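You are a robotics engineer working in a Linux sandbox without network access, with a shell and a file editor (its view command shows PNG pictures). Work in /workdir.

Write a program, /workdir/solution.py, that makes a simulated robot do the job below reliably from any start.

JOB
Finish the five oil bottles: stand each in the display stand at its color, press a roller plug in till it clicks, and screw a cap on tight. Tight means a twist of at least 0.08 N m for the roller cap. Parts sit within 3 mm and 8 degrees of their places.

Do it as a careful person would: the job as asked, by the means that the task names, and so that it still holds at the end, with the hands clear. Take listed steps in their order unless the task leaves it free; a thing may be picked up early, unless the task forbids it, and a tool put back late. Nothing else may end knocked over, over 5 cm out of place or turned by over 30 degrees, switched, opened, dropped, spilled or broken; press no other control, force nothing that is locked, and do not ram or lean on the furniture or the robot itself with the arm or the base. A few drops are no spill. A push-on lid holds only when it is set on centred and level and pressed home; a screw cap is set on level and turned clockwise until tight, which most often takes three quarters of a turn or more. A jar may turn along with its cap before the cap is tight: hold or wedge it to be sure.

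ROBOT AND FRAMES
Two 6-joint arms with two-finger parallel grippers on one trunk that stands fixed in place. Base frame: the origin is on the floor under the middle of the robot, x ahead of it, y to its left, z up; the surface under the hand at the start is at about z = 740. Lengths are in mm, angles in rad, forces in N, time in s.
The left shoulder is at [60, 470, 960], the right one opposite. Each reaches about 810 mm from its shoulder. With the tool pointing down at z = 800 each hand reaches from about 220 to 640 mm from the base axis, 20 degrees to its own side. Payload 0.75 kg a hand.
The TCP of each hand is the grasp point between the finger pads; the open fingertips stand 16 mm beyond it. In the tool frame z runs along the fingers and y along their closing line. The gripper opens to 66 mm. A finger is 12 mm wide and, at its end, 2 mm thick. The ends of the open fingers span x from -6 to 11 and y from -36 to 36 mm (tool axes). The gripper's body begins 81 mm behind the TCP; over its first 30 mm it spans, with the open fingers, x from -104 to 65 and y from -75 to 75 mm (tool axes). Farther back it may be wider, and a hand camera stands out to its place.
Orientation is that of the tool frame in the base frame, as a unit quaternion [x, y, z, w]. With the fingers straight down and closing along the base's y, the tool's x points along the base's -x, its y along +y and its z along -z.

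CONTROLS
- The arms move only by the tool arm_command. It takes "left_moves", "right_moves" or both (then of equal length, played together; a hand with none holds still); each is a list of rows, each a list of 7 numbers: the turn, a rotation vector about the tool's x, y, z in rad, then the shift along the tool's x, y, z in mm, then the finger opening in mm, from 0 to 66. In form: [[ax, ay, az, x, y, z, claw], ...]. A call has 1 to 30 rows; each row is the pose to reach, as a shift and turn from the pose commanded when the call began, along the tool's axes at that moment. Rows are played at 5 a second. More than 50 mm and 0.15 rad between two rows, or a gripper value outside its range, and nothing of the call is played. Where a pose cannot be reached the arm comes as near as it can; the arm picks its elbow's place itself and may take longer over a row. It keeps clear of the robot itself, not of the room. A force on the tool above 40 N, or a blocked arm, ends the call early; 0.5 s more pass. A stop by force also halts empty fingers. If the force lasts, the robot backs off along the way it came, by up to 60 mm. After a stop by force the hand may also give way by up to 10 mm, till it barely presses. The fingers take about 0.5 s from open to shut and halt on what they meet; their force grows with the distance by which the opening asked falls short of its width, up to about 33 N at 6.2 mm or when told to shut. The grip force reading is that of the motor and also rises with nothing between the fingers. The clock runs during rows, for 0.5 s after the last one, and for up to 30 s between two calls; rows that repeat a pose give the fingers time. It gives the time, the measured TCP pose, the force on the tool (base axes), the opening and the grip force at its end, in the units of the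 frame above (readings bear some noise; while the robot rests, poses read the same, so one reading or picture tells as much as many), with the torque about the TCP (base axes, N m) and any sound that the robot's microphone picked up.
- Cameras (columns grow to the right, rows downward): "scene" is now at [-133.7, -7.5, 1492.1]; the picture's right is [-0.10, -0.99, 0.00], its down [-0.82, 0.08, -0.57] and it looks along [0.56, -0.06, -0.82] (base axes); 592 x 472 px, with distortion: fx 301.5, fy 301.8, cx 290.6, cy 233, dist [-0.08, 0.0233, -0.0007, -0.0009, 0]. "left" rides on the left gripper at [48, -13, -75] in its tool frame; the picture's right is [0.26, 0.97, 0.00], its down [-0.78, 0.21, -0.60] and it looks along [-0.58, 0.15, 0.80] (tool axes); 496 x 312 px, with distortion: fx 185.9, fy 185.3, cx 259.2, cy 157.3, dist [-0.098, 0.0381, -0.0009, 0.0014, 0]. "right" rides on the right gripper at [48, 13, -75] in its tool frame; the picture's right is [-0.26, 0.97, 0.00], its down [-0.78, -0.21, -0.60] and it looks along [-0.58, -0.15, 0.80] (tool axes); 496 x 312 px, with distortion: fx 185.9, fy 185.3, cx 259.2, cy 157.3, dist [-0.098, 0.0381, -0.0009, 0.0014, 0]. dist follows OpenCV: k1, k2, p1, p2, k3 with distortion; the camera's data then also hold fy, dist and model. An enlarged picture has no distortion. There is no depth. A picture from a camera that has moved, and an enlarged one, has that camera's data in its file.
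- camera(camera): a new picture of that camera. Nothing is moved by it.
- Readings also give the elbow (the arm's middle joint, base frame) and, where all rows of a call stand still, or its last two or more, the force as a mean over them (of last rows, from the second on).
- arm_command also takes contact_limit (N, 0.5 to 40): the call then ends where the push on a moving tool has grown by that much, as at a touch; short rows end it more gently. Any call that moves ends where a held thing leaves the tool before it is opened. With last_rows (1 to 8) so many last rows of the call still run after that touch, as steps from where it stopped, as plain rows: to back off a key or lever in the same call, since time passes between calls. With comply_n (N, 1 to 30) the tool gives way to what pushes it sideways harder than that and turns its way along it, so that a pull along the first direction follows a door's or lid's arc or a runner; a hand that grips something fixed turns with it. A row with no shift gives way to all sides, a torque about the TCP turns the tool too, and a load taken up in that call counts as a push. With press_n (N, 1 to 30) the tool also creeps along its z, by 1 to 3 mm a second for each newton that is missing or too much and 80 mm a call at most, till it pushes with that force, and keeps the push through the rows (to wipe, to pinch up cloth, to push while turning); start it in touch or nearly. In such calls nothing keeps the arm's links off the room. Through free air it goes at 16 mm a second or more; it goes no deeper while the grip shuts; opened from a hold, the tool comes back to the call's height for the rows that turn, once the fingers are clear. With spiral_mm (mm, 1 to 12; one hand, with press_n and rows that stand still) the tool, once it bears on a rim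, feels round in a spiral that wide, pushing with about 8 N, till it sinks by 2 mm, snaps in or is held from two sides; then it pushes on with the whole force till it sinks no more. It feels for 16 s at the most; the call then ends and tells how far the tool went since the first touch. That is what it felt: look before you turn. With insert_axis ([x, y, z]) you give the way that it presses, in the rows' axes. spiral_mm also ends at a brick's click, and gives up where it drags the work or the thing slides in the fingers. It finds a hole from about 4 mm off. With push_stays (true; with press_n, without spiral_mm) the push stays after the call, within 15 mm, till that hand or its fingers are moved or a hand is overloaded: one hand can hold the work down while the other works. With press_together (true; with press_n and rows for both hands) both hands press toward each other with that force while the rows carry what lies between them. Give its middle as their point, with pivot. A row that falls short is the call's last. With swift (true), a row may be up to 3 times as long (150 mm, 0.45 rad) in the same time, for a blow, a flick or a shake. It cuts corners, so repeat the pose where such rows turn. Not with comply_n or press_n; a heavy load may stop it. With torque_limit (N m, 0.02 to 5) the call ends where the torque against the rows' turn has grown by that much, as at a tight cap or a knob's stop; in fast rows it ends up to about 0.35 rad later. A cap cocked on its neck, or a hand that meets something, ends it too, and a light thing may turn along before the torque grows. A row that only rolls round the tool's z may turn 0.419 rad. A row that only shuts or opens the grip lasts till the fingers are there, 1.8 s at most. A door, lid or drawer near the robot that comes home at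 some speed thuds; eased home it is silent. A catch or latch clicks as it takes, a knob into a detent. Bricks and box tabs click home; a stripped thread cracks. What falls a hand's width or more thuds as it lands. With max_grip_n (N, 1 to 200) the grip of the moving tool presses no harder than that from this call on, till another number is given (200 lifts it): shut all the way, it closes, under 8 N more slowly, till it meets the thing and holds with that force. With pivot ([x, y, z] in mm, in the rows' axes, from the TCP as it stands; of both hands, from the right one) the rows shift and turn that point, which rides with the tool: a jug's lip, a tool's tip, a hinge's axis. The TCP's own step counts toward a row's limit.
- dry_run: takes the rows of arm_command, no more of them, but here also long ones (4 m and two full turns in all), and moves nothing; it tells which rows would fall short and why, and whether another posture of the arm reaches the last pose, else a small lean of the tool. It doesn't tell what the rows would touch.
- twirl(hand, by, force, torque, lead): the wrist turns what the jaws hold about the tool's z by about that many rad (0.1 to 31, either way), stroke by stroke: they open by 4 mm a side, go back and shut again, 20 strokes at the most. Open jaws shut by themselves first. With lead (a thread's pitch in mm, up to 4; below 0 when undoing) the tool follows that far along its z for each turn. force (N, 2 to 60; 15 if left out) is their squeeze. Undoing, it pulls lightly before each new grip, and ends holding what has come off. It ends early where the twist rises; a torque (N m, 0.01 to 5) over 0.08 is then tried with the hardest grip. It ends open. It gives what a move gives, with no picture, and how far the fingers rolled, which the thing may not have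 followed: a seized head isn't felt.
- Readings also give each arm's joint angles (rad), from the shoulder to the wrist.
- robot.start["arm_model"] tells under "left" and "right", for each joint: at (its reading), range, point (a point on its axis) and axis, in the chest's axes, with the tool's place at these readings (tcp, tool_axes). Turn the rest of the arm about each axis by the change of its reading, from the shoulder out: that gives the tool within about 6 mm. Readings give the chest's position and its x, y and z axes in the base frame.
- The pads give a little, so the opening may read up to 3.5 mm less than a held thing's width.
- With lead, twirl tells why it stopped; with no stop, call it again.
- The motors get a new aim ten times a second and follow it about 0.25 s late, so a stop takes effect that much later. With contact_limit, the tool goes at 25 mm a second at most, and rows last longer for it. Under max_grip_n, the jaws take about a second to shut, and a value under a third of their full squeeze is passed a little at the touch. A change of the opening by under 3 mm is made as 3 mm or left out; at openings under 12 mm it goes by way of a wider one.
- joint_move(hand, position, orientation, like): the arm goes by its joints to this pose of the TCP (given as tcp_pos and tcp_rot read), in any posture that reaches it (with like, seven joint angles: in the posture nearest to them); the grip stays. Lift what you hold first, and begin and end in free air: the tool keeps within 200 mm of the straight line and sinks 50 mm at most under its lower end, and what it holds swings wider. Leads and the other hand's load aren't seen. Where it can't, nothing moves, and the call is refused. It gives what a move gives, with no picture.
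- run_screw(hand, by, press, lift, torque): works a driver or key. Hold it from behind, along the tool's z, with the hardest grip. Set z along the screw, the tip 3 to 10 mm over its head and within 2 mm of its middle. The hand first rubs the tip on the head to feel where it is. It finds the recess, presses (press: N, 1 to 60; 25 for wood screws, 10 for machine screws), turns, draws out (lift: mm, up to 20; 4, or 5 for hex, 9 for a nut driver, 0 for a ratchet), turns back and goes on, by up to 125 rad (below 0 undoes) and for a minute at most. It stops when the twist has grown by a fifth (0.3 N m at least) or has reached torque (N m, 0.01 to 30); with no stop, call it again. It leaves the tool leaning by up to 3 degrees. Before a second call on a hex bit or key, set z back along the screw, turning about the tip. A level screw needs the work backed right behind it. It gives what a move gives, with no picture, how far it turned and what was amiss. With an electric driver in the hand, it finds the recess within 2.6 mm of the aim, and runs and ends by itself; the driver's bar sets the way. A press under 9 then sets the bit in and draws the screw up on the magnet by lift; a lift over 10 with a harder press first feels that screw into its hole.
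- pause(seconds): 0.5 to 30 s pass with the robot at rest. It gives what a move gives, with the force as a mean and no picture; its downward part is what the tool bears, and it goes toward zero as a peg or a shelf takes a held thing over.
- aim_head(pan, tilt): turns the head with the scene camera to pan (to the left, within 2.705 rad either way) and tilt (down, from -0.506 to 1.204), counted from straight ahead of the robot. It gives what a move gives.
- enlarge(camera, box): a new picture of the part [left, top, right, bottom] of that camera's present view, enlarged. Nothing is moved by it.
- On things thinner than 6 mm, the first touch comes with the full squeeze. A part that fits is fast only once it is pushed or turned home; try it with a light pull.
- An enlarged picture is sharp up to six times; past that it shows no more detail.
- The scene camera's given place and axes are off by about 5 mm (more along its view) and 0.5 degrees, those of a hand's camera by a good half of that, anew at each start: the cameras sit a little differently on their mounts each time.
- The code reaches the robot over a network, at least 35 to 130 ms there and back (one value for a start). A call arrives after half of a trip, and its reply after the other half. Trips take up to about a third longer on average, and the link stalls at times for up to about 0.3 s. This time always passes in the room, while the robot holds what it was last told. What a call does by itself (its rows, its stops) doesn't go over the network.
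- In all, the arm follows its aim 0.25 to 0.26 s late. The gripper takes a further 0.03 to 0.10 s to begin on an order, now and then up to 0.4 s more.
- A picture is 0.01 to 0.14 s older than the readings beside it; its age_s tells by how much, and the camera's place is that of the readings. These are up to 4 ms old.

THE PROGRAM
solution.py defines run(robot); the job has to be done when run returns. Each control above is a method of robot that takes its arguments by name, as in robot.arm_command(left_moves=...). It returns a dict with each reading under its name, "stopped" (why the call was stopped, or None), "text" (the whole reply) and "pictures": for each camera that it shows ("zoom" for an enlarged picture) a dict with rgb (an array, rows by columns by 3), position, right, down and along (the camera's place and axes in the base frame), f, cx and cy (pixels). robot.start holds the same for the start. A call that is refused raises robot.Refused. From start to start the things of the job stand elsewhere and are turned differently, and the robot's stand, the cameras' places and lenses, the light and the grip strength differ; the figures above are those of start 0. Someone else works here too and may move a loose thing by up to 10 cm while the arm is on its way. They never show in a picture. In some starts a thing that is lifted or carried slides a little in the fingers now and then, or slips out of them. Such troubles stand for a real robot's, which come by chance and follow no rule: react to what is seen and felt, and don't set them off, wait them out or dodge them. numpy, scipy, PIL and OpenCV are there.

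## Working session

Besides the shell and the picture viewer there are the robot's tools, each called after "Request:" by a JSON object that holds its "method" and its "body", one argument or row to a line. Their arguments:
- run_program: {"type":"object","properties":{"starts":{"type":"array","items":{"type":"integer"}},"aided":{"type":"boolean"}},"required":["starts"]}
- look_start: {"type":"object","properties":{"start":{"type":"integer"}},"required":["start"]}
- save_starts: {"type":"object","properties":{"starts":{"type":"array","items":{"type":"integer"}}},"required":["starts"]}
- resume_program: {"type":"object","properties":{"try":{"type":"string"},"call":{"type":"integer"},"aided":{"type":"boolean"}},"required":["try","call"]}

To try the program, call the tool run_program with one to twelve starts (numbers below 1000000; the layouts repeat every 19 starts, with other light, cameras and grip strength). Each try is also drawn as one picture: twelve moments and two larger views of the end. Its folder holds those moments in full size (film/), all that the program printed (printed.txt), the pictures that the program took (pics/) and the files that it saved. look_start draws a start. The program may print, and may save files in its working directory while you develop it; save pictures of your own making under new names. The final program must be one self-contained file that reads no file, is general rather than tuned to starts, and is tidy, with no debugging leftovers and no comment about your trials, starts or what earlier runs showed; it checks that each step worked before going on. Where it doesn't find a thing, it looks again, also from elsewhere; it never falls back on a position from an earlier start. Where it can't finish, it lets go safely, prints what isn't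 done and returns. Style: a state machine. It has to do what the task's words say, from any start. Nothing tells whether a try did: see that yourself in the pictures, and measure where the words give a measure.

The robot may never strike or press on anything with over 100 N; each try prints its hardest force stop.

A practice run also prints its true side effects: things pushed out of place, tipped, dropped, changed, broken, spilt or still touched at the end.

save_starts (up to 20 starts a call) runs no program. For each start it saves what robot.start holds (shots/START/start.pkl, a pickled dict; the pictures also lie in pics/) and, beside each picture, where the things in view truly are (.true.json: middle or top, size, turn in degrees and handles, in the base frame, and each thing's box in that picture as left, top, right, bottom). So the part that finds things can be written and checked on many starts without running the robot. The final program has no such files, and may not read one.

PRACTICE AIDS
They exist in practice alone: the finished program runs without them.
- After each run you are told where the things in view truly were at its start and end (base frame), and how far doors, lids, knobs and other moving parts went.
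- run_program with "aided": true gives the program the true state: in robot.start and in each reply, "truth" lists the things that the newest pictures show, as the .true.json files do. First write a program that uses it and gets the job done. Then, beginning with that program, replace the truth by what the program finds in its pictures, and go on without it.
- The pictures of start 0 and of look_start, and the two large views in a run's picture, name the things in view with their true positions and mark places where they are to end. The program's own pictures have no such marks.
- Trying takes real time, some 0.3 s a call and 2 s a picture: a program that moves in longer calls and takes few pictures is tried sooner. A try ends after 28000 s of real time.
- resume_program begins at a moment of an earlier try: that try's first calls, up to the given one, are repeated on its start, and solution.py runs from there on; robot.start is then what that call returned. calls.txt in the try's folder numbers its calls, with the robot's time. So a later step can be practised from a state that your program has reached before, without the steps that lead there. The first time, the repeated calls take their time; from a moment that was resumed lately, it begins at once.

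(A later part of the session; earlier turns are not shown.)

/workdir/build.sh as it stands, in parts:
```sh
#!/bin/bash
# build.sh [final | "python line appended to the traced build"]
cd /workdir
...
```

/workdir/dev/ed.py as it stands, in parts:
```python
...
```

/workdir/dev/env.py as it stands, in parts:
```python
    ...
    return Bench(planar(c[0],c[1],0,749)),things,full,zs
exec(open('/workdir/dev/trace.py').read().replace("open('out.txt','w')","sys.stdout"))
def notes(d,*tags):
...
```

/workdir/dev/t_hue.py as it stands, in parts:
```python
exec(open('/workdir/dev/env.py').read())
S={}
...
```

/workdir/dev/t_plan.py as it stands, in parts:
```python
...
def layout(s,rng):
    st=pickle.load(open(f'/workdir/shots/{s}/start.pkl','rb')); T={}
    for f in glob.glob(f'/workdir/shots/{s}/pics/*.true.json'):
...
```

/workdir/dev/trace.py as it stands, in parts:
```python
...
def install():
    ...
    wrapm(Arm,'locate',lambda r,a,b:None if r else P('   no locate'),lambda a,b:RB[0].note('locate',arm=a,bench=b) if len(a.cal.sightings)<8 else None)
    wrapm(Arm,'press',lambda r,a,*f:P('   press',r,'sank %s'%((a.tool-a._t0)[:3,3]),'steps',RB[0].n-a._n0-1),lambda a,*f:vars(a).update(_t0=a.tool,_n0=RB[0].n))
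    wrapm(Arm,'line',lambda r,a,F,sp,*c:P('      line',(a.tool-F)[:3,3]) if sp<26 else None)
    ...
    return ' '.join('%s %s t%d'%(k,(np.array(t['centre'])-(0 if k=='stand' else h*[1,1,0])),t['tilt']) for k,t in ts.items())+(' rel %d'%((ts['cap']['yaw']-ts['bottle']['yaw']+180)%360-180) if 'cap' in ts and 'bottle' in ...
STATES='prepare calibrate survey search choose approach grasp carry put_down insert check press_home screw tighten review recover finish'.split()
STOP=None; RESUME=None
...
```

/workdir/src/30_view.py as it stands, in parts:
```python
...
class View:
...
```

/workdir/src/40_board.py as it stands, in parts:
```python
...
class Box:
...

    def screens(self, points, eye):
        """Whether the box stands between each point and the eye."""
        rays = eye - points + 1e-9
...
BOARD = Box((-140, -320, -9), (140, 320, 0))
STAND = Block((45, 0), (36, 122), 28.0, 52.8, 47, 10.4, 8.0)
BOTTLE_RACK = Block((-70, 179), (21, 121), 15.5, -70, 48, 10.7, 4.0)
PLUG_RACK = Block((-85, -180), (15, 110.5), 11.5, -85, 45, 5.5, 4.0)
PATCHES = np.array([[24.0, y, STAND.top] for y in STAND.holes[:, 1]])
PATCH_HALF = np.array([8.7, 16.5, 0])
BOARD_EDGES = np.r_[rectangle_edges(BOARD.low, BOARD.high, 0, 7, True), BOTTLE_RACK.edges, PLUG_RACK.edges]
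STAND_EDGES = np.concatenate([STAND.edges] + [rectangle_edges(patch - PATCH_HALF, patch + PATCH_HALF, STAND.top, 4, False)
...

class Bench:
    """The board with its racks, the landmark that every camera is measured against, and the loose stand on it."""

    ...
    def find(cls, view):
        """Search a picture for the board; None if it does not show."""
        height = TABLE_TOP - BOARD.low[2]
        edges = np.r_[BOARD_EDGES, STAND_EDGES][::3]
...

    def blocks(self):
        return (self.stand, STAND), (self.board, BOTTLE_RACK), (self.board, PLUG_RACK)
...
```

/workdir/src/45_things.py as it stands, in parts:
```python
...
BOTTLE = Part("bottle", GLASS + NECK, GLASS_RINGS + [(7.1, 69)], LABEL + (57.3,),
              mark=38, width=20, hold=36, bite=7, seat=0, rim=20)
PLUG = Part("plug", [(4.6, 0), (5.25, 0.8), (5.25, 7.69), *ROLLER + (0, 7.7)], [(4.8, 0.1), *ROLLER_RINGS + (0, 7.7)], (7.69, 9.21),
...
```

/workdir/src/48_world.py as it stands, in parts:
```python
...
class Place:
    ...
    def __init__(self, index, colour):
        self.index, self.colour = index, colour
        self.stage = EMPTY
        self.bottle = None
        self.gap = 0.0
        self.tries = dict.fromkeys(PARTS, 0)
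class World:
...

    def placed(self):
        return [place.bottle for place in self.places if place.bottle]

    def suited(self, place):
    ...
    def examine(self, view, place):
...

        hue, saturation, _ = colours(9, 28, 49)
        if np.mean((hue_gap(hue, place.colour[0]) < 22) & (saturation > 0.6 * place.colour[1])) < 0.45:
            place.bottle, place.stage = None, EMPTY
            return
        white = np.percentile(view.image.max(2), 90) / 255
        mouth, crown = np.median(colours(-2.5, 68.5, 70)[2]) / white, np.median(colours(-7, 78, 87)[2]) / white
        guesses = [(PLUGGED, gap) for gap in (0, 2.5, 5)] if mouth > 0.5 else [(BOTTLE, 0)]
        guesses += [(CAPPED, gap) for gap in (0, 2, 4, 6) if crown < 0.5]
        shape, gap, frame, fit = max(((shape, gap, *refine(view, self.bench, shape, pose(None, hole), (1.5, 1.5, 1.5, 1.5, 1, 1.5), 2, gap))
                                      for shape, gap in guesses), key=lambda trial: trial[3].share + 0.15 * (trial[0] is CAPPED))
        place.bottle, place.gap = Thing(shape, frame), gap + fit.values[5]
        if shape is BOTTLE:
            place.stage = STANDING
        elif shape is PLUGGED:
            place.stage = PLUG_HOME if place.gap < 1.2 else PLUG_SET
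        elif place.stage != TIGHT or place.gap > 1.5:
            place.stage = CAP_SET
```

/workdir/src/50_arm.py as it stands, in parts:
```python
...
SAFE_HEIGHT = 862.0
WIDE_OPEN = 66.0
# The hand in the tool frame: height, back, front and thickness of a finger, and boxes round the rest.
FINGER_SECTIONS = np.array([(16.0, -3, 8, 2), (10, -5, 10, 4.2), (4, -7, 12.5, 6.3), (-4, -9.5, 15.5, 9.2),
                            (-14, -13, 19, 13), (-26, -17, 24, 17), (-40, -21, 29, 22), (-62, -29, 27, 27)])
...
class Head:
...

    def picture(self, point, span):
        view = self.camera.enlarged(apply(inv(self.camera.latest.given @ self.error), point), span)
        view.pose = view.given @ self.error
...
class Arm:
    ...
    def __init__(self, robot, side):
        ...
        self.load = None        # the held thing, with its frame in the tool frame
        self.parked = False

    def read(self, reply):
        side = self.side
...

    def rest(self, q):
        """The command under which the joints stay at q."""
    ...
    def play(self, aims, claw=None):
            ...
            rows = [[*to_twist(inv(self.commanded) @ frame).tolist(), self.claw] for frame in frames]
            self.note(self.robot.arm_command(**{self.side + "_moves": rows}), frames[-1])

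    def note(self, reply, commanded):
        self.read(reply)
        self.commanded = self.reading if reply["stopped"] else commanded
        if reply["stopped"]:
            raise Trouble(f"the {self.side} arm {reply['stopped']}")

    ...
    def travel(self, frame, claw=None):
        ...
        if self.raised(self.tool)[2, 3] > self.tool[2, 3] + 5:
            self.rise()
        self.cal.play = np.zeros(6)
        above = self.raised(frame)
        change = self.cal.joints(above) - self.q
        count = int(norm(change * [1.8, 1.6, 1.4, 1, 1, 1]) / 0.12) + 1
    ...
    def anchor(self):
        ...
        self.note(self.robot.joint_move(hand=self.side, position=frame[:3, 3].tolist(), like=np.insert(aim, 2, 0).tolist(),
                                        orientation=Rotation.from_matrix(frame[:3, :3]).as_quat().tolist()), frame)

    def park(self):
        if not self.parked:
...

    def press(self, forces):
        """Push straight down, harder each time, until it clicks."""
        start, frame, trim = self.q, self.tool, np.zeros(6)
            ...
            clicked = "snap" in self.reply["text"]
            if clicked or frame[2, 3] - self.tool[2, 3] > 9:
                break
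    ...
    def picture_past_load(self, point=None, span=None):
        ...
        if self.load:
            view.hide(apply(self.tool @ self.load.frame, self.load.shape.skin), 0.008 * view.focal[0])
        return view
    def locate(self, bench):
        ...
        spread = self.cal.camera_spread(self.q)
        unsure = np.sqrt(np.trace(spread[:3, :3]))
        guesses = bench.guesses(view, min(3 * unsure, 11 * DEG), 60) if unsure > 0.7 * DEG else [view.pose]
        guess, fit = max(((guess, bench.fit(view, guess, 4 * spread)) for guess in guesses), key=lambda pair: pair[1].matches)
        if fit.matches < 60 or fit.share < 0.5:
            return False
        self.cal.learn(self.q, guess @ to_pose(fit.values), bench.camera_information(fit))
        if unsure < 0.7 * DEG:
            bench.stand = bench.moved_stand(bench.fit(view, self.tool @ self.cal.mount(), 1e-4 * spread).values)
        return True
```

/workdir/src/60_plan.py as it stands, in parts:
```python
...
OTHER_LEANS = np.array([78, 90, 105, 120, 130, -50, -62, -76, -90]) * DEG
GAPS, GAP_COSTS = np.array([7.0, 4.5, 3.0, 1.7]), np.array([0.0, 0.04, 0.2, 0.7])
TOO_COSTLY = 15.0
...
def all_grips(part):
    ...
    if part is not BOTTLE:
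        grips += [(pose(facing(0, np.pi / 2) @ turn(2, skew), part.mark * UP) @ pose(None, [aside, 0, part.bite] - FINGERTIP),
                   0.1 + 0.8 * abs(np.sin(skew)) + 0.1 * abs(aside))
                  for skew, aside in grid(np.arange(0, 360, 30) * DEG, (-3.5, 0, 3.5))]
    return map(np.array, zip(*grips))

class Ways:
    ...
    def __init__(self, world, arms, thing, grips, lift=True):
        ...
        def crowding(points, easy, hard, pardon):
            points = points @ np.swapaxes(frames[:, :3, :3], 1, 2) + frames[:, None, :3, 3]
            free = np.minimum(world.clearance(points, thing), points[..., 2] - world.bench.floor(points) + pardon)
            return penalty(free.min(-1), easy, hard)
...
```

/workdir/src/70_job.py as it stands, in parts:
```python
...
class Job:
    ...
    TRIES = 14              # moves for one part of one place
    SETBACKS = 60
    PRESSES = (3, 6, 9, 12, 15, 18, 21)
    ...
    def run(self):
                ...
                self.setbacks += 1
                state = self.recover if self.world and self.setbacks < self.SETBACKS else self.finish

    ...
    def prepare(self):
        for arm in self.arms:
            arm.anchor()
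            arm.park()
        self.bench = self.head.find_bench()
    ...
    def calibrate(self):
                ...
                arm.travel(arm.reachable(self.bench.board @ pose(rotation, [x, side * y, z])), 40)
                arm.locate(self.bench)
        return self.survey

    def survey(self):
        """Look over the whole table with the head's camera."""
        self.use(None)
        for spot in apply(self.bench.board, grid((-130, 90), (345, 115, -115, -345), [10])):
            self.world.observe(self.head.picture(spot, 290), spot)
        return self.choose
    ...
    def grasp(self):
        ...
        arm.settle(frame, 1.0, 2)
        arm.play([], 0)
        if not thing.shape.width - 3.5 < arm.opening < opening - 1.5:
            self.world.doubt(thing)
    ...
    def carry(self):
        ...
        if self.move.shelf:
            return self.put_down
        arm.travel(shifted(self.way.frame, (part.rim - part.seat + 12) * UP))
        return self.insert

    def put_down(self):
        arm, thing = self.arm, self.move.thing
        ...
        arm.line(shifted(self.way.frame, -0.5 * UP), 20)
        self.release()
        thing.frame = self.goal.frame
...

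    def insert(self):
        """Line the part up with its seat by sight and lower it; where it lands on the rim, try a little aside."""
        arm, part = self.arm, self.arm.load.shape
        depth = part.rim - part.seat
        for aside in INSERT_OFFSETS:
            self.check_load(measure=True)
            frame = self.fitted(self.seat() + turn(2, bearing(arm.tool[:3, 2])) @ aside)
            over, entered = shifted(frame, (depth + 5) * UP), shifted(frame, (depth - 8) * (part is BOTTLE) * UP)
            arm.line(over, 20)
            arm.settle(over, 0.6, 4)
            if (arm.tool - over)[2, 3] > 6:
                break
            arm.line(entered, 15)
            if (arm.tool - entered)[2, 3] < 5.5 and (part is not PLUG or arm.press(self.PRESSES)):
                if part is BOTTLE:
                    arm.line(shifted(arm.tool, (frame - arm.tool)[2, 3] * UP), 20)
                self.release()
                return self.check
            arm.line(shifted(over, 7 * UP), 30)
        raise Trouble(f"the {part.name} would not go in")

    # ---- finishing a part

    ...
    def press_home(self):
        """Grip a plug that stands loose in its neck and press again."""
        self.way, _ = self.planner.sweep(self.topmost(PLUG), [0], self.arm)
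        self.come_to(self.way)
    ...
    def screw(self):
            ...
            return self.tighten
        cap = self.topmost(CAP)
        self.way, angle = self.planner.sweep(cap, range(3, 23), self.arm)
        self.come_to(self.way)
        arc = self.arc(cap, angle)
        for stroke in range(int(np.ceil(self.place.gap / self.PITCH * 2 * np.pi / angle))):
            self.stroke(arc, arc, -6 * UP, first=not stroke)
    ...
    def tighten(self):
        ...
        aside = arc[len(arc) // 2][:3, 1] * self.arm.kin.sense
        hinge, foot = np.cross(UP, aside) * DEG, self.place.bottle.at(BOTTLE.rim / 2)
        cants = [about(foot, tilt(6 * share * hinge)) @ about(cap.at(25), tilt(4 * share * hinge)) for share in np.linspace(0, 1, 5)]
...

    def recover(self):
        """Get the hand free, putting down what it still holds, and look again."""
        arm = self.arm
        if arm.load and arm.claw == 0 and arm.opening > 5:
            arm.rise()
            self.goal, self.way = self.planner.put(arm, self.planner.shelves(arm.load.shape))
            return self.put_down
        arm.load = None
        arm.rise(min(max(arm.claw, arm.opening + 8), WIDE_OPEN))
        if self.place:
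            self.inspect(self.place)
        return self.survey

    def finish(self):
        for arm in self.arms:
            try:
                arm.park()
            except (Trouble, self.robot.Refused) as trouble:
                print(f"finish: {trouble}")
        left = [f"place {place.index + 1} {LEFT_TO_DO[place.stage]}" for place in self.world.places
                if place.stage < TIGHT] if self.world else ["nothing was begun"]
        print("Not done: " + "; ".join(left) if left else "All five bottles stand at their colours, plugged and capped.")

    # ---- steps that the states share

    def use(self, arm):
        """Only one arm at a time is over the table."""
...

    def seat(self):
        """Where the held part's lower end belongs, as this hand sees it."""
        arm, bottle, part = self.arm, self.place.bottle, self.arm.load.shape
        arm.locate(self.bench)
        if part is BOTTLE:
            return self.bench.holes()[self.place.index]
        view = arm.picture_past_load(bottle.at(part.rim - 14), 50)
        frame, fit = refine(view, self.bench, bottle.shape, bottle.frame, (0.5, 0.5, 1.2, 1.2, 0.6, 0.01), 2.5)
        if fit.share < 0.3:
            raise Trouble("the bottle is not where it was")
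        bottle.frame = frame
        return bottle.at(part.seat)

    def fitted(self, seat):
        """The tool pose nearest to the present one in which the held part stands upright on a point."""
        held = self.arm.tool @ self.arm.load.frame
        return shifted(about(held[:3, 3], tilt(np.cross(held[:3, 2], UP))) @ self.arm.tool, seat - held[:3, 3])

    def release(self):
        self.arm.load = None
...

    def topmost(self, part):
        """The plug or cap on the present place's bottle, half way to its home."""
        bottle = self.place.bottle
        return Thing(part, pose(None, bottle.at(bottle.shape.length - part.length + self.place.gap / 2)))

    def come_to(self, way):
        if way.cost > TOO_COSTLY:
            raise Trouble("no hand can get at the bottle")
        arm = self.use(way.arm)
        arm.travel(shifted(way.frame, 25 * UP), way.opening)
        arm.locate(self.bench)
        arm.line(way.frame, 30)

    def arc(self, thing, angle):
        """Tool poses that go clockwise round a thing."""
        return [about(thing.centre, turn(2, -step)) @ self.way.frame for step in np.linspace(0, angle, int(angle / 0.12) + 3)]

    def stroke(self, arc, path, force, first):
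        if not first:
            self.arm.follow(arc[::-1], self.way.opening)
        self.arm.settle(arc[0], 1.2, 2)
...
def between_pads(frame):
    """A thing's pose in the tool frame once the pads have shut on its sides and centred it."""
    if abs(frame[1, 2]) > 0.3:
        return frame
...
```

View /workdir/pics/show.png

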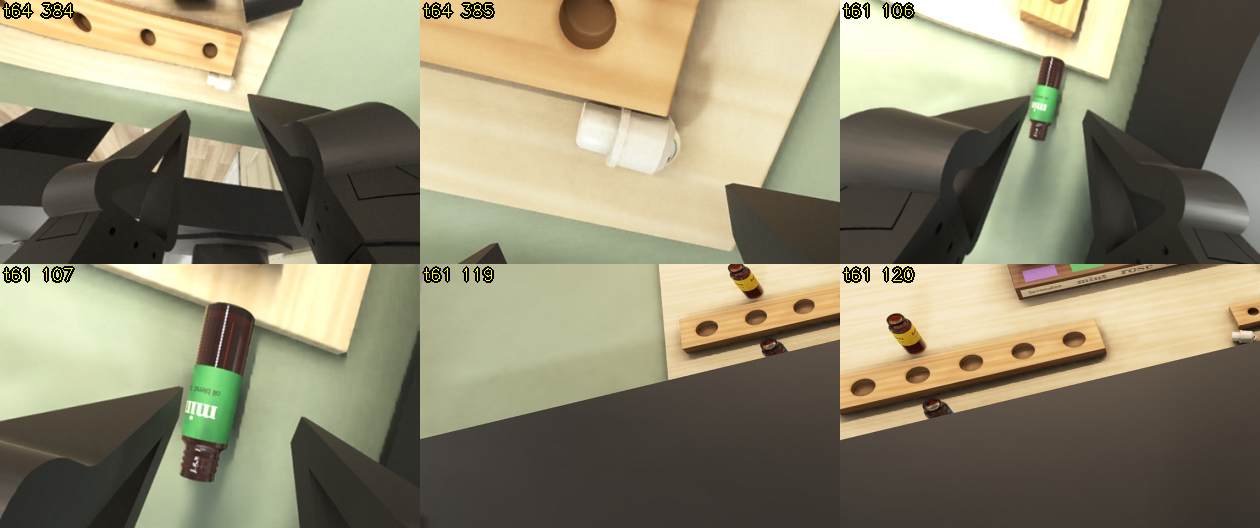

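```bash
cd /workdir && cat > dev/t_err.py <<'EOF'
import re,sys,glob,numpy as np
np.set_printoptions(precision=2,suppress=True)
S={}
for f in sys.argv[1:]:
    part='?';st=''
    for l in open(f+'/out.txt'):
        w=l.split()
        if len(w)<2: continue
        if w[1]=='GRASP': part=w[3][0]; lying='L' in w[4]
        if w[1].isupper(): st=w[1]
        m=re.search(r'fit (\w+) share ([\d.]+)/\d+ \[(.*?)\] \[(.*?)\] err \[(.*?)\] tilt (\d+)/(\d+)',l)
        if m:
            e=np.array(m[5].split(),float)
            if abs(e).max()<5: S.setdefault((st,m[1],part,lying if m[1]=='grasp' else ''),[]).append([float(m[2]),*e,*np.array(m[3].split(),float)])
            if m[1]=='check_load': held=e
            if m[1]=='seat' and float(m[2])>.45: S.setdefault(('REL','',part,''),[]).append([0,*(held-e),0,0])
for k,L in sorted(S.items(),key=str): L=np.array(L); print(*k,len(L),'share',np.percentile(L[:,0],[0,5,50]),'err',L[:,1:4].mean(0),'sd',L[:,1:4].std(0),'rot',L[:,4:].mean(0))
EOF
python3 dev/t_err.py runs/031_start{57,59,60,62,65,66}; ./tr.sh 031_59 "does not sit" 1 5 0 150; ./tr.sh 031_63 "does not sit" 1 7 8 150; ./tr.sh 031_62 "press False" 1 4 0 150; ./tr.sh 031_62 "press False" 2 9 5 150
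```

```text
CARRY check_load b  46 share [0.31 0.51 0.71] err [0.14 0.08 0.88] sd [0.79 0.84 0.79] rot [-0.4  -1.11]
CARRY check_load c  39 share [0.46 0.85 0.98] err [ 0.13 -0.52  1.58] sd [0.63 0.9  0.65] rot [-0.12 -0.82]
CARRY check_load p  34 share [0.45 0.6  0.81] err [ 0.16 -0.16  1.63] sd [0.65 0.96 0.62] rot [0.06 0.58]
GRASP grasp b False 42 share [0.24 0.56 0.69] err [-0.07  0.15  1.36] sd [0.54 0.67 0.64] rot [0.05 0.08]
GRASP grasp b True 8 share [0.56 0.61 0.74] err [-0.31 -0.31  0.62] sd [0.41 0.72 0.42] rot [-0.01 -0.35]
GRASP grasp c False 11 share [0.73 0.76 0.82] err [-0.13 -0.36  1.25] sd [0.3  0.61 0.36] rot [-0.2   0.13]
GRASP grasp c True 39 share [0.72 0.8  0.92] err [ 0.04 -0.35  1.55] sd [0.49 0.69 0.55] rot [0.13 1.07]
GRASP grasp p False 6 share [0.67 0.68 0.75] err [-0.1  -0.15  1.23] sd [0.24 0.37 0.12] rot [-0.07 -0.18]
GRASP grasp p True 46 share [0.5  0.57 0.75] err [-0.18 -0.22  1.36] sd [0.56 0.66 0.26] rot [0.01 0.65]
INSERT check_load b  49 share [0.42 0.54 0.67] err [-0.08  0.28  0.86] sd [0.8  0.42 0.84] rot [-0.03  0.28]
INSERT check_load c  39 share [0.63 0.82 0.94] err [-0.97  0.32  1.32] sd [0.6  0.61 0.54] rot [-0.03 -0.87]
INSERT check_load p  41 share [0.46 0.58 0.83] err [-0.76 -0.36  1.38] sd [0.98 1.35 0.49] rot [0.02 0.1 ]
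INSERT seat c  35 share [0.11 0.14 0.62] err [-0.43  0.22  1.99] sd [1.26 1.04 0.32] rot [-0.05  0.15]
INSERT seat p  32 share [0.19 0.5  0.68] err [-0.85 -0.24  2.08] sd [0.78 1.06 0.44] rot [ 0.06 -0.11]
REL  c  29 share [0. 0. 0.] err [-0.16  0.06 -0.68] sd [0.65 0.56 0.5 ] rot [0. 0.]
REL  p  31 share [0. 0. 0.] err [-0.09  0.1  -0.68] sd [0.69 0.83 0.61] rot [0. 0.]
 76 GRASP t180 b2 257,-27S 0.70 -> 2 right cost 0.1 lean 32 skew 0 open 34
 79 fit grasp share 0.65/168 [-0.2 0.6] [ 1.2 -0.8 1.0] err [ 1.1 -0.0 2.9] tilt 0/1
 81 line [0.6 1.1 0.9]
 84 CARRY t197 opening 18.6
 85 fit check_load share 0.31/52 [0.5 2.6] [ 1.6 0.7 -0.2] err [ 2.0 -0.8 1.8] tilt 1/2
 85 TROUBLE the bottle does not sit in the fingers as expected
 196 INSERT t448 
 197 fit check_load share 0.81/84 [0.1 0.7] [-1.0 0.1 -0.0] err [-1.9 -0.2 0.9] tilt 0/1
 199 fit seat share 0.46/71 [-0.3 0.0] [-1.1 2.0 0.0] err [ 0.8 -0.3 2.8] tilt 0/1
 200 line [-0.2 0.7 -0.1]
 203 line [0.9 0.9 3.3]
 211 press False sank [-0.8 1.5 -5.3] steps 7
 213 fit check_load share 0.39/40 [-0.1 -0.5] [-0.0 0.2 0.1] err [-1.2 0.1 0.1] tilt 17/1
 213 TROUBLE the plug does not sit in the fingers as expected
 213 RECOVER t466 
 214 PUT_DOWN t468 
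 217 line [ 7.3 1.4 22.2]
 218 ! right hand out of reach, approached as far as the arm can: row 1 (row 1: the arm can't take that pose from this posture; short by 0.0 mm and 0.
 218 CHECK t481 
 219 ! stops so far: 1, the hardest at 54 N | stopped in row 3 (right hand): the force on the tool passed its limit at 54 N (the readings are from aft
 219 TROUBLE the right arm stopped in row 3 (right hand): the force on the tool passed its limit at 54 N (the readings are from after the stop); the c
 219 RECOVER t483 
 269 press True sank [-1.1 -0.3 -5.8] steps 4
 270 CHECK t598 
 273 examine 3 stage 2 gap 1.4 bottle [ 0.3 -0.3 791.0] t0 plug [ 0.3 -0.3 830.0] t4 stand [ 432.0 -160.0 763.0] t0
 273 PRESS_HOME t603 
 287 press False sank [ 0.2 -0.1 -1.2] steps 9
 407 fit grasp share 0.83/178 [-0.2 -0.8] [-1.0 0.3 0.3] err [-0.1 -1.2 1.3] tilt 93/93
 409 line [ 0.0 -0.4 0.4]
 411 CARRY t913 opening 13.1
 412 fit check_load share 0.73/69 [0.9 0.9] [-0.8 0.6 1.0] err [ 0.6 -0.7 0.8] tilt 94/94
 414 INSERT t921 
 415 fit check_load share 0.84/79 [0.6 0.6] [-0.5 -0.0 0.1] err [ 0.3 -0.2 1.6] tilt 1/1
 417 fit seat share 0.69/111 [0.2 0.2] [ 0.7 -0.4 -0.0] err [-0.8 -1.9 2.3] tilt 0/0
 418 line [ 0.8 -0.3 -0.5]
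 420 line [1.9 0.4 3.6]
 428 press False sank [ 0.5 -0.4 -0.9] steps 7
 430 fit check_load share 0.51/43 [-0.0 1.3] [-0.5 -0.2 0.8] err [-0.2 -1.5 1.9] tilt 5/1
 432 fit seat share 0.71/112 [0.1 0.0] [-0.3 -0.1 0.2] err [-0.1 -2.0 2.5] tilt 0/0
 433 line [ 0.5 -1.0 0.1]
 436 line [0.2 0.2 1.7]
 440 ! heard: snap
```

```bash
cd /workdir && cp -r src old/src_031 && sed -n 1,130p src/30_view.py
```

```text
# ---------------------------------------------------------------- pictures

Fit = namedtuple("Fit", "values information matches share")


class View:
    """A picture with its lens and the camera's pose."""

    def __init__(self, picture):
        self.image = np.asarray(picture["rgb"], np.float32)
        self.size = np.array(self.image.shape[1::-1])
        self.focal = np.array([picture["f"], picture.get("fy", picture["f"])])
        self.middle = np.array([picture["cx"], picture["cy"]])
        self.dist = picture.get("dist")
        u, _, vt = np.linalg.svd(np.array([picture["right"], picture["down"], picture["along"]]).T)
        self.given = pose(u @ vt, picture["position"])
        self.pose = self.given
        self.hidden = np.zeros(self.image.shape[:2], np.uint8)

    def lens(self, local):
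        depth = np.maximum(local[..., 2], 1e-3)
        x, y = local[..., 0] / depth, local[..., 1] / depth
        if self.dist is not None:
            k1, k2, p1, p2, k3 = self.dist
            r2 = np.minimum(x * x + y * y, 4.0)
            gain = 1 + r2 * (k1 + r2 * (k2 + r2 * k3))
            x, y = np.clip(x, -20, 20), np.clip(y, -20, 20)
            x, y = (x * gain + 2 * p1 * x * y + p2 * (r2 + 2 * x * x),
                    y * gain + 2 * p2 * x * y + p1 * (r2 + 2 * y * y))
        return np.stack([x, y], -1) * self.focal + self.middle

    def project(self, points):
        return self.lens(apply(inv(self.pose), points))

    def on_plane(self, pixels, height):
        """Where the rays of these pixels meet a level plane."""
        flat = (np.asarray(pixels, float) - self.middle) / self.focal
        if self.dist is not None:
            flat = cv2.undistortPoints(flat.reshape(-1, 1, 2), np.eye(3), np.array(self.dist, float)).reshape(flat.shape)
        rays = np.concatenate([flat, np.ones(flat.shape[:-1] + (1,))], -1) @ self.pose[:3, :3].T
        return self.pose[:3, 3] + rays * (height - self.pose[2, 3]) / np.minimum(rays[..., 2:], -0.01)

    def lookup(self, table, pixels):
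        index = np.clip(np.rint(pixels), 0, self.size - 1).astype(int)
        return table[index[..., 1], index[..., 0]]

    def shows(self, pixels, border=3):
        inside = ((pixels > border) & (pixels < self.size - 1 - border)).all(-1)
        return inside & (self.lookup(self.hidden, pixels) == 0)

    def hide(self, points, margin):
        """Mark what lies behind a convex body as not to be seen."""
        local = apply(inv(self.pose), points)
        local = local[local[:, 2] > 5]
        if len(local) > 2:
            hull = cv2.convexHull(np.clip(self.lens(local), -9000, 9000).astype(np.int32))
            cv2.fillConvexPoly(self.hidden, hull, 1)
            cv2.polylines(self.hidden, [hull], True, 1, max(1, int(2 * margin)))

    def sample(self, pixels, image=None):
        grid = np.asarray(pixels, np.float32)
        return cv2.remap(self.image if image is None else image, grid[..., 0], grid[..., 1],
                         cv2.INTER_CUBIC, borderMode=cv2.BORDER_REPLICATE)

    def scale(self, point):
        """Pixels for each mm at a point."""
        return self.focal[0] / max(apply(inv(self.pose), point)[2], 20)

    def grain(self, blur, floor=0.012):
        """Direction of the edge at each pixel as a doubled angle, fading out for faint edges."""
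        smooth = np.log(cv2.GaussianBlur(self.image, (0, 0), blur) + 25)
        gx, gy = cv2.Sobel(smooth, -1, 1, 0) / 8, cv2.Sobel(smooth, -1, 0, 1) / 8
        xx, yy, xy = (gx * gx).sum(2), (gy * gy).sum(2), (gx * gy).sum(2)
        field = np.dstack([xx - yy, 2 * xy]) / (xx + yy + floor ** 2)[..., None]
        field[self.hidden > 0] = field[[0, -1]] = field[:, [0, -1]] = 0
        return field

    def trace(self, points, tangents):
        """Pixels and picture normals of edges that are given in the camera's frame."""
        pixels = self.lens(points)
        along = unit(self.lens(points + 0.2 * tangents) - pixels)
        return pixels, np.stack([along[..., 1], -along[..., 0]], -1)

    def edges(self, pixels, normals, reach):
        """Offset along each normal to the clearest edge nearby, and its contrast."""
        steps = np.arange(-np.ceil(reach) - 1, np.ceil(reach) + 1.01, 0.5)
        grid = pixels[:, None] + steps[None, :, None] * normals[:, None]
        sideways = normals[:, None, ::-1] * [1, -1]
        profile = sum(self.sample(grid + k * sideways) for k in (-1, 0, 1)) / 3
        slope = norm(profile[:, 2:] - profile[:, :-2], axis=2)
        peak = (slope[:, 1:-1] >= slope[:, 2:]) & (slope[:, 1:-1] > slope[:, :-2])
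        score = np.where(peak, slope[:, 1:-1], 0) * np.exp(-0.5 * (steps[2:-2] / reach) ** 2)
        best, rows = score.argmax(1), np.arange(len(score))
        a, b, c = slope[rows, best], slope[rows, best + 1], slope[rows, best + 2]
        return steps[best + 2] + np.clip(0.25 * (a - c) / np.minimum(a - 2 * b + c, -1e-6), -0.5, 0.5), score.max(1)

    def match(self, outline, spread, reaches, faint=9):
        """Fit a model's edges to the picture's, searching ever less far.

        outline(x) gives, for the model's parameters x, the normals of the edge points that show and a
        function from parameters to their pixels; spread is the covariance of x about zero.
        """
        x, prior = np.zeros(len(spread)), inv(spread)
        for reach in reaches:
            normals, place = outline(x)
            if len(normals) < 12:
                return Fit(0 * x, 0 * prior, 0, 0.0)
            offsets, contrast = self.edges(place(x), normals, reach)
            found, scale = place(x) + offsets[:, None] * normals, reach / 6

            def miss(values):
                return ((place(values) - found) * normals).sum(1)

            for power in (1, 1, 2, 2):
                error, slope = jacobian(miss, x, 1e-3 * np.sqrt(np.diag(spread)))
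                weight = (contrast > faint) / (1 + (error / scale) ** 2) ** power / (5 * scale ** 2)
                information = slope.T @ (slope * weight[:, None])
                x = x - np.linalg.solve(information + prior, slope.T @ (weight * error) + prior @ x)
        matches = int(((abs(miss(x)) < 0.3 * reach) & (contrast > faint)).sum())
        return Fit(x, information, matches, matches / len(normals))


def doubled(normals):
    return np.stack([normals[..., 0] ** 2 - normals[..., 1] ** 2, 2 * normals.prod(-1)], -1)


def fill(image, pixels, value):
    """Paint the convex hull of some pixels."""
    if len(pixels) > 2:
        cv2.fillConvexPoly(image, cv2.convexHull(np.clip(16 * pixels, -1e5, 1e5).astype(np.int32)), value, shift=4)
```

```bash
cd /workdir && grep -n "def planar" -A3 src/10_base.py && cat > /tmp/e.py <<'EOF'
exec(open('/workdir/dev/ed.py').read())
# --- board
sub('40','(36, 122), 28.0,','(36, 122), 26.3,')
sub('40','(21, 121), 15.5,','(21, 121), 14.0,')
sub('40','(15, 110.5), 11.5,','(15, 110.5), 10.0,')
sub('40','BOARD.high, 0, 7, True)','BOARD.high, -1.5, 7, True)')
sub('40','''class Bench:
''','''def slide(view, edges, frame, shifts):
    """The pose, slid from a frame by about one of some (x, y, turn), in which edges meet the picture's; or None."""
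    field, relative = view.grain(1.2), inv(view.pose) @ frame

    def score(batch):
        turns = np.swapaxes(turn(2, batch[:, 2]), 1, 2)
        points = edges[:, :3] @ turns + batch[:, None] * [1, 1, 0]
        pixels, normals = view.trace(apply(relative, points), edges[:, 3:6] @ turns @ relative[:3, :3].T)
        return ((view.lookup(field, pixels) * doubled(normals)).sum(2) * (0.3 + edges[:, 6])).mean(1)

    for size in (3, 1, 0.3):
        scores = np.concatenate([score(batch) for batch in np.array_split(shifts, len(shifts) // 1000 + 1)])
        best = shifts[np.argsort(-scores)[:12]]
        shifts = (best[:, None] + grid(*[np.arange(-2, 3)] * 3) * size * [1, 1, 0.2 * DEG]).reshape(-1, 3)
    return frame @ planar(*best[0]) if scores.max() > 0.3 else None


class Bench:
''')
between('40','        height = TABLE_TOP - BOARD.low[2]','    def blocks(self)','''        board = slide(view, np.r_[BOARD_EDGES, STAND_EDGES][::3], pose(None, (TABLE_TOP - BOARD.low[2]) * UP),
                      grid(np.arange(240, 700, 10.0), np.arange(-350, 351, 10.0), np.arange(-24, 25, 3) * DEG))
        return None if board is None else cls(board)

    def follow(self, view):
        """Allow for the board or the stand having been shoved."""
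        def moved(old, edges, least):
            edges = edges[~self.screens(apply(old, edges[:, :3]), view.pose[:3, 3])]
            new = slide(view, edges, old, grid(*[np.arange(-9, 10)] * 3) * [4, 4, DEG])
            return old if new is None or norm(apply(new - old, edges[:, :3]), axis=1).mean() < least else new

        self.board, self.stand = moved(self.board, BOARD_EDGES, 2.5), moved(self.stand, STAND_EDGES, 3.5)

''')
# --- world
between('48','        self.stage = EMPTY\n        self.bottle = None','        self.gap = 0.0','''        self.stage = EMPTY
        self.shape = None
''')
sub('48','''    def placed(self):
        return [place.bottle for place in self.places if place.bottle]
''','''    def bottle(self, place):
        return Thing(place.shape, pose(None, self.bench.holes()[place.index]))

    def placed(self):
        return [self.bottle(place) for place in self.places if place.shape]
''')
between('48','        hue, saturation, _ = colours(9, 28, 49)',None,'''        hue, saturation, _ = colours(9, 28, 49)
        nearest = np.argmin([hue_gap(hue, other.colour[0]) for other in self.places], 0)
        white = np.percentile(view.image.max(2), 90) / 255
        mouth, crown = np.median(colours(-2.5, 68.5, 70)[2]) / white, np.median(colours(-7, 78, 87)[2]) / white
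        guesses = [(PLUGGED, gap) for gap in (0, 2.5, 5)] if mouth > 0.5 else [(BOTTLE, 0)]
        guesses += [(CAPPED, gap) for gap in (0, 2, 4, 6) if crown < 0.5]
        trials = [(shape, gap, refine(view, self.bench, shape, pose(None, hole), (1.5, 1.5, 1.5, 1.5, 1, 1.5), 2, gap)[1])
                  for shape, gap in guesses]
        place.shape, gap, fit = max(trials, key=lambda trial: trial[2].share + 0.15 * (trial[0] is CAPPED))
        place.gap = gap + fit.values[5]
        if fit.share < 0.42 or np.mean((nearest == place.index) & (saturation > 0.15)) < 0.4:
            place.shape, place.stage = None, EMPTY
        elif place.shape is BOTTLE:
            place.stage = STANDING
        elif place.shape is PLUGGED:
            place.stage = PLUG_HOME if place.gap < 2 else PLUG_SET
        elif place.stage != TIGHT or place.gap > 1.5:
            place.stage = CAP_SET
''')
sub('40','''    def screens(self, points, eye):
        return screened(self.blocks()''','''    def above_floor(self, points):
        """Distance from points to the board or the table."""
        local = apply(inv(self.board), points)
        return np.minimum(BOARD.distance(local), local[..., 2] - BOARD.low[2])

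    def screens(self, points, eye):
        return screened(self.blocks()''')
sub('60','points[..., 2] - world.bench.floor(points) + pardon)','world.bench.above_floor(points + pardon * UP))')
between('60','        grips += [(pose(facing(0, np.pi / 2)','    return map(np.array','''        grips += [(pose(facing(0, np.pi / 2) @ turn(2, skew), part.mark * UP) @ pose(None, [aside, 0, part.bite] - FINGERTIP),
                   0.1 + 0.8 * abs(np.sin(skew)) + 0.1 * abs(aside))
                  for skew, aside in grid(SKEWS, (-2.5, 0, 2.5))]
''')
sub('60','GAPS, GAP_COSTS =','SKEWS = np.array([-25, 0, 25, 90, 155, 180, 205, 270]) * DEG\nGAPS, GAP_COSTS =')
# --- arm
sub('50','''        self.parked = False

    def read(''','''        self.squeeze = FULL_SQUEEZE
        self.parked = False
        self.adrift = True      # whether the commanded pose is only roughly known

    def read(''')
sub('50','WIDE_OPEN = 66.0\n','WIDE_OPEN = 66.0\nFULL_SQUEEZE, LIGHT_SQUEEZE = 200, 10\n')
sub('50','''arm_command(**{self.side + "_moves": rows})''','''arm_command(max_grip_n=self.squeeze, **{self.side + "_moves": rows})''')
sub('50','''        self.commanded = self.reading if reply["stopped"] else commanded
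        if reply["stopped"]:
''','''        self.commanded = commanded
        if reply["stopped"]:
            self.commanded, self.adrift = self.reading, True
''')
sub('50','''            self.rise()
        self.cal.play''','''            self.rise()
        if self.adrift:
            self.anchor()
        self.cal.play''')
sub('50','''as_quat().tolist()), frame)
''','''as_quat().tolist()), frame)
        self.adrift = False
''')
sub('50','''    def press(self, forces):
        """Push straight down, harder each time, until it clicks."""''','''    def press(self, forces, ceiling=np.inf):
        """Push straight down, harder each time, until it clicks; give up where the tool stays above a ceiling."""''')
sub('50','''if clicked or frame[2, 3] - self.tool[2, 3] > 9:''','''if clicked or self.tool[2, 3] < frame[2, 3] - 10 or (force >= 12 and self.tool[2, 3] > ceiling):''')
sub('50','''        if fit.matches < 60 or fit.share < 0.5:
            return False''','''        if fit.matches < (60 if unsure else 25) or fit.share < 0.5:
            return False''')
sub('50','''        unsure = np.sqrt(np.trace(spread[:3, :3]))
        guesses = bench.guesses(view, min(3 * unsure, 11 * DEG), 60) if unsure > 0.7 * DEG else [view.pose]''','''        wobble = np.sqrt(np.trace(spread[:3, :3]))
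        unsure = wobble > 0.7 * DEG
        guesses = bench.guesses(view, min(3 * wobble, 11 * DEG), 60) if unsure else [view.pose]''')
sub('50','        if unsure < 0.7 * DEG:\n','        if not unsure:\n')
# --- job
sub('70','            arm.anchor()\n','')
sub('70','''        self.use(None)
''','''        self.use(None)
        self.bench.follow(self.head.picture(self.bench.board[:3, 3], 560))
''')
sub('70','''        arm.play([], 0)
        if not thing''','''        arm.squeeze = LIGHT_SQUEEZE if abs(grip[2, 1]) > 0.7 else FULL_SQUEEZE
        arm.play([], 0)
        if not thing''')
sub('70','if abs(frame[1, 2]) > 0.3:','if abs(frame[1, 2]) > 0.7:')
sub('70','''        arm = self.use(way.arm)
''','''        arm = self.use(way.arm)
        arm.squeeze = FULL_SQUEEZE
''')
EOF
python3 /tmp/e.py; cat > dev/t_follow.py <<'EOF'
exec(open('/workdir/dev/env.py').read())
import time
for d in sorted(glob.glob('shots/*'))[:19]:
    st=pickle.load(open(d+'/start.pkl','rb')); v=View(st['pictures']['scene']); b=Bench.find(v)
    fit=b.fit(v,v.pose,Head.SPREAD,(4,3,2,2)); v.pose=v.given@to_pose(fit.values); B=b.board
    b.board=B@planar(12,-9,.02); b.stand=B@planar(-5,20,.04); t=time.time(); b.follow(v)
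    print(d,B[:2,3],*[to_twist(inv(B)@x)[[3,4,2]]*[1,1,57] for x in (b.board,b.stand)],'%.1f'%(time.time()-t))
EOF
python3 dev/t_follow.py
```

```text
82:def planar(x, y, yaw, height=0.0):
83-    return pose(turn(2, yaw), [x, y, height])
84-
85-
shots/0 [537.0  -7.0] [-0.2 -0.2 -0.1] [-3.2 -0.9  0.1] 2.4
shots/1 [434.0 -14.0] [-0.2  0.8  0.1] [0.8 0.2 0.1] 2.3
shots/10 [431.0  -8.0] [-0.2  0.8  0.5] [-2.2  1.1 -0.1] 2.3
shots/11 [501.0 -61.0] [ 0.8  0.8 -0.1] [-3.2 -0.9 -0.1] 2.4
shots/12 [ 488.0 -161.0] [ 1.8 -1.2 -0.1] [-2.2 -0.9  0.3] 2.5
shots/13 [436.0  -4.0] [-0.2  0.8  0.1] [-0.2  1.2 -2.1] 2.5
shots/14 [537.0 -60.0] [-0.2 -0.2  0.1] [-3.2  1.1 -0.5] 2.4
shots/15 [379.0 -59.0] [ 0.8 -0.2 -0.1] [-2.1 -1.9  0.9] 3.9
shots/16 [493.0 -56.0] [ 0.8 -0.2  0.1] [-2.2  0.1 -0.3] 2.3
shots/17 [436.0 -65.0] [0.8 0.8 0.1] [-2.2  1.1 -1.3] 2.3
shots/18 [545.0 -12.0] [-1.2  0.7  0.1] [-1.2  1.1  1.7] 2.4
shots/2 [387.0 -98.0] [-0.2  0.8 -0.1] [-1.2  1.1 -0.3] 2.5
shots/3 [390.0 -58.0] [ 0.8 -0.2  0.1] [-2.1 -1.9  0.5] 2.4
shots/4 [ 338.0 -111.0] [ 0.8  0.8 -0.1] [-0.1 -1.8  0.9] 2.3
shots/5 [ 393.0 -165.0] [ 0.8 -1.2 -0.1] [1.8 0.3 0.3] 2.4
shots/6 [484.0 -11.0] [-0.2 -0.2 -0.1] [-3.2  1.1  0.1] 2.4
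shots/7 [ 429.0 -110.0] [ 1.8  1.8 -0.1] [-0.1 -1.8  1.1] 2.6
shots/8 [ 494.0 -119.0] [ 0.8  1.8 -0.1] [-2.2  0.1  1.3] 2.3
shots/9 [385.0 -68.0] [0.8 0.8 0.3] [-3.2  1.1  0.1] 2.4
```

```bash
cd /workdir && cat > /tmp/e.py <<'EOF'
exec(open('/workdir/dev/ed.py').read())
sub('40','for size in (3, 1, 0.3):','for size in (3, 1, 0.3, 0):')
between('70','    def insert(self):','    # ---- finishing a part','''    def insert(self):
        """Line the part up with its seat by sight and lower it; where it lands on the rim, try a little aside."""
        arm, part = self.arm, self.arm.load.shape
        depth = part.rim - part.seat
        for aside in INSERT_OFFSETS:
            self.check_load(measure=True)
            frame = self.fitted(self.seat() + turn(2, bearing(arm.tool[:3, 2])) @ aside)
            over, entered = shifted(frame, (depth + 5) * UP), shifted(frame, (depth - 8) * (part is BOTTLE) * UP)
            arm.line(over, 20)
            arm.settle(over, 0.6, 4)
            if (arm.tool - over)[2, 3] > 6:
                break
            arm.line(entered, 15)
            if (arm.tool - entered)[2, 3] < 5.5 and (part is not PLUG or self.press_in(frame[2, 3] + 1.6)):
                if part is BOTTLE:
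                    arm.line(shifted(arm.tool, (frame - arm.tool)[2, 3] * UP), 20)
                self.release()
                return self.check
            arm.line(shifted(over, 7 * UP), 30)
        raise Trouble(f"the {part.name} would not go in")

''')
between('70','    def seat(self):','    def fitted(','''    def seat(self):
        """Where the held part's lower end belongs, as this hand sees it."""
        arm, part = self.arm, self.arm.load.shape
        arm.locate(self.bench)
        if part is BOTTLE:
            return self.bench.holes()[self.place.index]
        bottle = self.world.bottle(self.place)
        view = arm.picture_past_load(bottle.at(part.rim - 14), 50)
        bottle.frame, fit = refine(view, self.bench, bottle.shape, bottle.frame, (0.5, 0.5, 1.2, 1.2, 0.8, 0.01), 2.5)
        if fit.share < 0.38:
            raise Trouble("the bottle is not where it was")
        return bottle.at(part.seat)

    def press_in(self, ceiling):
        """Press the held plug; whether it has at least gone into the neck."""
        return self.arm.press(self.PRESSES, ceiling) or self.arm.tool[2, 3] < ceiling

''')
between('70','    def topmost(','    def arc(','''    def topmost(self, part):
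        """The plug or cap on the present place's bottle, half way to its home."""
        bottle = self.world.bottle(self.place)
        return Thing(part, pose(None, bottle.at(bottle.shape.length - part.length + self.place.gap / 2)))

    def come_to(self, part, steps):
        """Bring the open fingers round the topmost part; gives the tool poses that go clockwise round it from there."""
        before = self.topmost(part)
        self.way, angle = self.planner.sweep(before, steps, self.arm)
        if self.way.cost > TOO_COSTLY:
            raise Trouble(f"no hand can get at the {part.name}")
        arm = self.use(self.way.arm)
        arm.squeeze = FULL_SQUEEZE
        arm.travel(shifted(self.way.frame, 25 * UP), self.way.opening)
        arm.locate(self.bench)
        after, grip = self.topmost(part), inv(before.frame) @ self.way.frame
        arm.line(after.frame @ grip, 30)
        return [after.frame @ pose(turn(2, -step)) @ grip for step in np.linspace(0, angle, int(angle / 0.12) + 3)]

''')
between('70','    def arc(','    def stroke(','')
between('70','        self.way, _ = self.planner.sweep(self.topmost(PLUG)','        self.release()','''        self.arm_to(PLUG)
''')
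sub('70','''        self.arm_to(PLUG)
''','''        frame = self.come_to(PLUG, [0])[0]
        self.arm.settle(frame, 1.0, 2)
        self.arm.play([], 0)
        self.arm.press(self.PRESSES + (24, 27, 30))
''')
sub('70','''        cap = self.topmost(CAP)
        self.way, angle = self.planner.sweep(cap, range(3, 23), self.arm)
        self.come_to(self.way)
        arc = self.arc(cap, angle)
''','''        arc = self.come_to(CAP, range(3, 23))
        angle = (len(arc) - 1) * norm(to_twist(inv(arc[0]) @ arc[1])[:3])
''')
sub('70','''        cap = self.topmost(CAP)
        self.way, angle = self.planner.sweep(cap, range(3, 6), self.arm)
        self.come_to(self.way)
        arc = self.arc(cap, angle)
''','''        arc = self.come_to(CAP, range(3, 6))
        cap = self.topmost(CAP)
''')
sub('70','self.place.bottle.at(BOTTLE.rim / 2)','self.world.bottle(self.place).at(BOTTLE.rim / 2)')
sub('70','''        arm.locate(self.bench)
        self.world.examine(''','''        if not arm.locate(self.bench):
            raise Trouble("the stand is not where it was")
        self.world.examine(''')
between('70','    def recover(self):','        left = [f"place','''    def recover(self):
        """Get the hand free, putting down what it still holds, and look again."""
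        arm = self.arm
        if arm.holds():
            arm.rise()
            self.goal, self.way = self.planner.put(arm, self.planner.shelves(arm.load.shape))
            self.set_down()
        arm.load = None
        arm.rise(min(max(arm.claw, arm.opening + 8), WIDE_OPEN))
        self.use(None)
        self.head.follow(self.bench)
        if self.place:
            self.inspect(self.place)
        return self.survey

    def finish(self):
        for arm in self.arms:
            try:
                if arm.holds():
                    arm.line(shifted(arm.tool, -self.bench.above_floor(arm.load_points()).min() * UP), 20)
                    arm.load = None
                    arm.rise(arm.opening + 10)
                arm.park()
            except (Trouble, self.robot.Refused) as trouble:
                print(f"finish: {trouble}")
''')
between('70','    def put_down(self):','    def insert(','''    def shelve(self):
        """Lay the part on a free spot, where it can be gripped anew."""
        self.set_down()
        return self.choose

''')
sub('70','            return self.put_down\n        arm.travel','            return self.shelve\n        arm.travel')
sub('70','    def release(self):','''    def set_down(self):
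        self.arm.travel(shifted(self.way.frame, 12 * UP))
        self.check_load(measure=False)
        self.arm.line(shifted(self.way.frame, -0.5 * UP), 20)
        self.release()
        self.move.thing.frame = self.goal.frame
        self.world.loose.append(self.move.thing)

    def release(self):''')
sub('70','        self.bench.follow(self.head.picture(self.bench.board[:3, 3], 560))\n','        self.head.follow(self.bench)\n')
sub('50','''    def picture(self, point, span):
        view = self.camera.enlarged(apply(inv(self.camera.latest''','''    def follow(self, bench):
        bench.follow(self.picture(bench.board[:3, 3], 560))

    def picture(self, point, span):
        view = self.camera.enlarged(apply(inv(self.camera.latest''')
sub('50','''    def rest(self, q):''','''    def holds(self):
        return self.load is not None and self.claw == 0 and self.opening > 5

    def load_points(self):
        return apply(self.tool @ self.load.frame, self.load.shape.skin)

    def rest(self, q):''')
sub('50','view.hide(apply(self.tool @ self.load.frame, self.load.shape.skin),','view.hide(self.load_points(),')
sub('70','''state = self.recover if self.world and self.setbacks < self.SETBACKS else self.finish''','''state = self.recover if self.world and self.setbacks < self.SETBACKS else self.finish''')
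sub('70','SETBACKS = 60','SETBACKS = 30')
sub('45','seat=0, rim=20)','seat=0, rim=18.5)')
sub('dev/trace.py','put_down','shelve')
sub('dev/trace.py',"    wrapm(Arm,'press'","    wrapm(Bench,'follow',lambda r,b,v:P('   follow',*[to_twist(inv(o)@n)[[3,4,2]]*[1,1,57] for o,n in zip(vars(b).pop('_o'),(b.board,b.stand))]),lambda b,v:vars(b).update(_o=(b.board,b.stand)))\n    wrapm(Arm,'press'")
EOF
python3 /tmp/e.py; ./build.sh ""; cat > dev/t_lag.py <<'EOF'
exec(open('/workdir/dev/env.py').read())
np.set_printoptions(precision=1)
for d in sys.argv[1:]:
  L=list(notes(d,'lag'))
  for side in ('right',):
    K=[k for k in L if k['side']==side]
    G,H,Q,Q0,W=[np.array([k[x] for k in K]) for x in ('goal','heading','q','q0','w')]
    E=(Q-G)*1000; moved=abs(Q-Q0)>0.002
    print(d[-2:],side,len(K),end=' ')
    for s in (1,-1):
        print('+' if s>0 else '  -',' '.join('%4.1f/%3.1f'%(np.median(e),1.48*np.median(abs(e-np.median(e)))) for j in range(6) for e in [E[(H[:,j]*s>.99)&moved[:,j],j]]),end='')
    print()
EOF
python3 dev/t_lag.py runs/031_start{57,59,60,62,65,66}
```

```text
1892 solution.py
57 right 328 +  1.0/1.0  1.1/2.6  1.0/3.8 -0.7/3.8  1.1/4.0  1.1/5.0  -  0.0/1.2  1.9/2.8 -6.0/5.9 -1.2/3.9  1.5/3.9  0.9/4.9
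59 right 466 +  1.4/1.9 -2.4/2.9 -2.1/3.9  0.8/3.3  2.7/4.9 -1.5/5.4  - -0.4/1.8  1.8/2.7 -3.0/4.6 -0.1/3.6  3.5/4.5  0.8/5.2
60 right 339 +  0.3/1.8 -2.2/2.8  0.5/3.4  0.2/3.2  1.2/3.8 -0.9/3.9  - -1.4/1.4  1.3/2.3 -1.5/5.0 -0.4/4.0  1.4/4.1 -0.9/4.6
62 right 342 +  0.3/1.5  0.2/2.4  1.7/4.4  1.5/3.9 -2.1/4.1  1.1/5.0  - -1.2/1.6  0.2/2.4 -0.9/3.3 -1.6/4.0  0.1/3.9 -0.7/4.4
65 right 375 +  1.0/1.4 -1.3/3.1  1.7/4.2  0.7/4.1 -1.2/4.7  0.6/4.6  -  0.2/1.4  1.0/2.1 -0.9/5.1 -1.8/3.7  0.1/3.5  1.7/5.2
66 right 519 +  1.2/1.4 -3.3/2.8  1.2/3.4  0.1/3.4  0.3/4.4 -0.2/5.1  -  1.2/1.4  0.0/2.2 -0.8/4.3 -1.4/4.0  3.2/4.2  0.2/5.3
```

```bash
cd /workdir && cat > dev/t_lag2.py <<'EOF'
exec(open('/workdir/dev/env.py').read())
np.set_printoptions(precision=2,floatmode='fixed')
rows=[]
for d in sys.argv[1:]:
    K=[k for k in notes(d,'lag') if k['side']=='right']
    G,H,Q,Q0,W,A=[np.array([k[x] for k in K]) for x in ('goal','heading','q','q0','w','aim')]
    E=(Q-G)*1000; E=np.clip(E,-12,12)
    print(d,'autocorr',np.array([[np.corrcoef(E[l:,j],E[:-l,j])[0,1] for j in range(6)] for l in (1,10)]).ravel())
    ims=[]
    for j in range(6):
        im=np.full((150,330,3),255,np.uint8); lo,hi=np.percentile(Q[:,j],[4,96]); cv2.line(im,(0,75),(330,75),(200,200,200))
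        for q,e,h,q0 in zip(Q[:,j],E[:,j],H[:,j],Q0[:,j]):
            if abs(h)>.99 and abs(q-q0)>.001: cv2.circle(im,(int((q-lo)/(hi-lo)*330),int(75-e*6)),1,(0,0,255) if h>0 else (255,0,0),-1)
        ims.append(label(im,'j%d %.2f..%.2f'%(j,lo,hi)))
    rows+= [np.hstack(ims[:3]),np.hstack(ims[3:])]
cv2.imwrite('pics/show.png',np.vstack(rows))
EOF
python3 dev/t_lag2.py runs/031_start{62,66}
```

```text
runs/031_start62 autocorr [ 0.03  0.13  0.07  0.08  0.07  0.01  0.07 -0.05  0.00  0.03  0.02  0.02]
runs/031_start66 autocorr [0.31 0.42 0.10 0.11 0.16 0.15 0.20 0.13 0.11 0.05 0.16 0.04]
```

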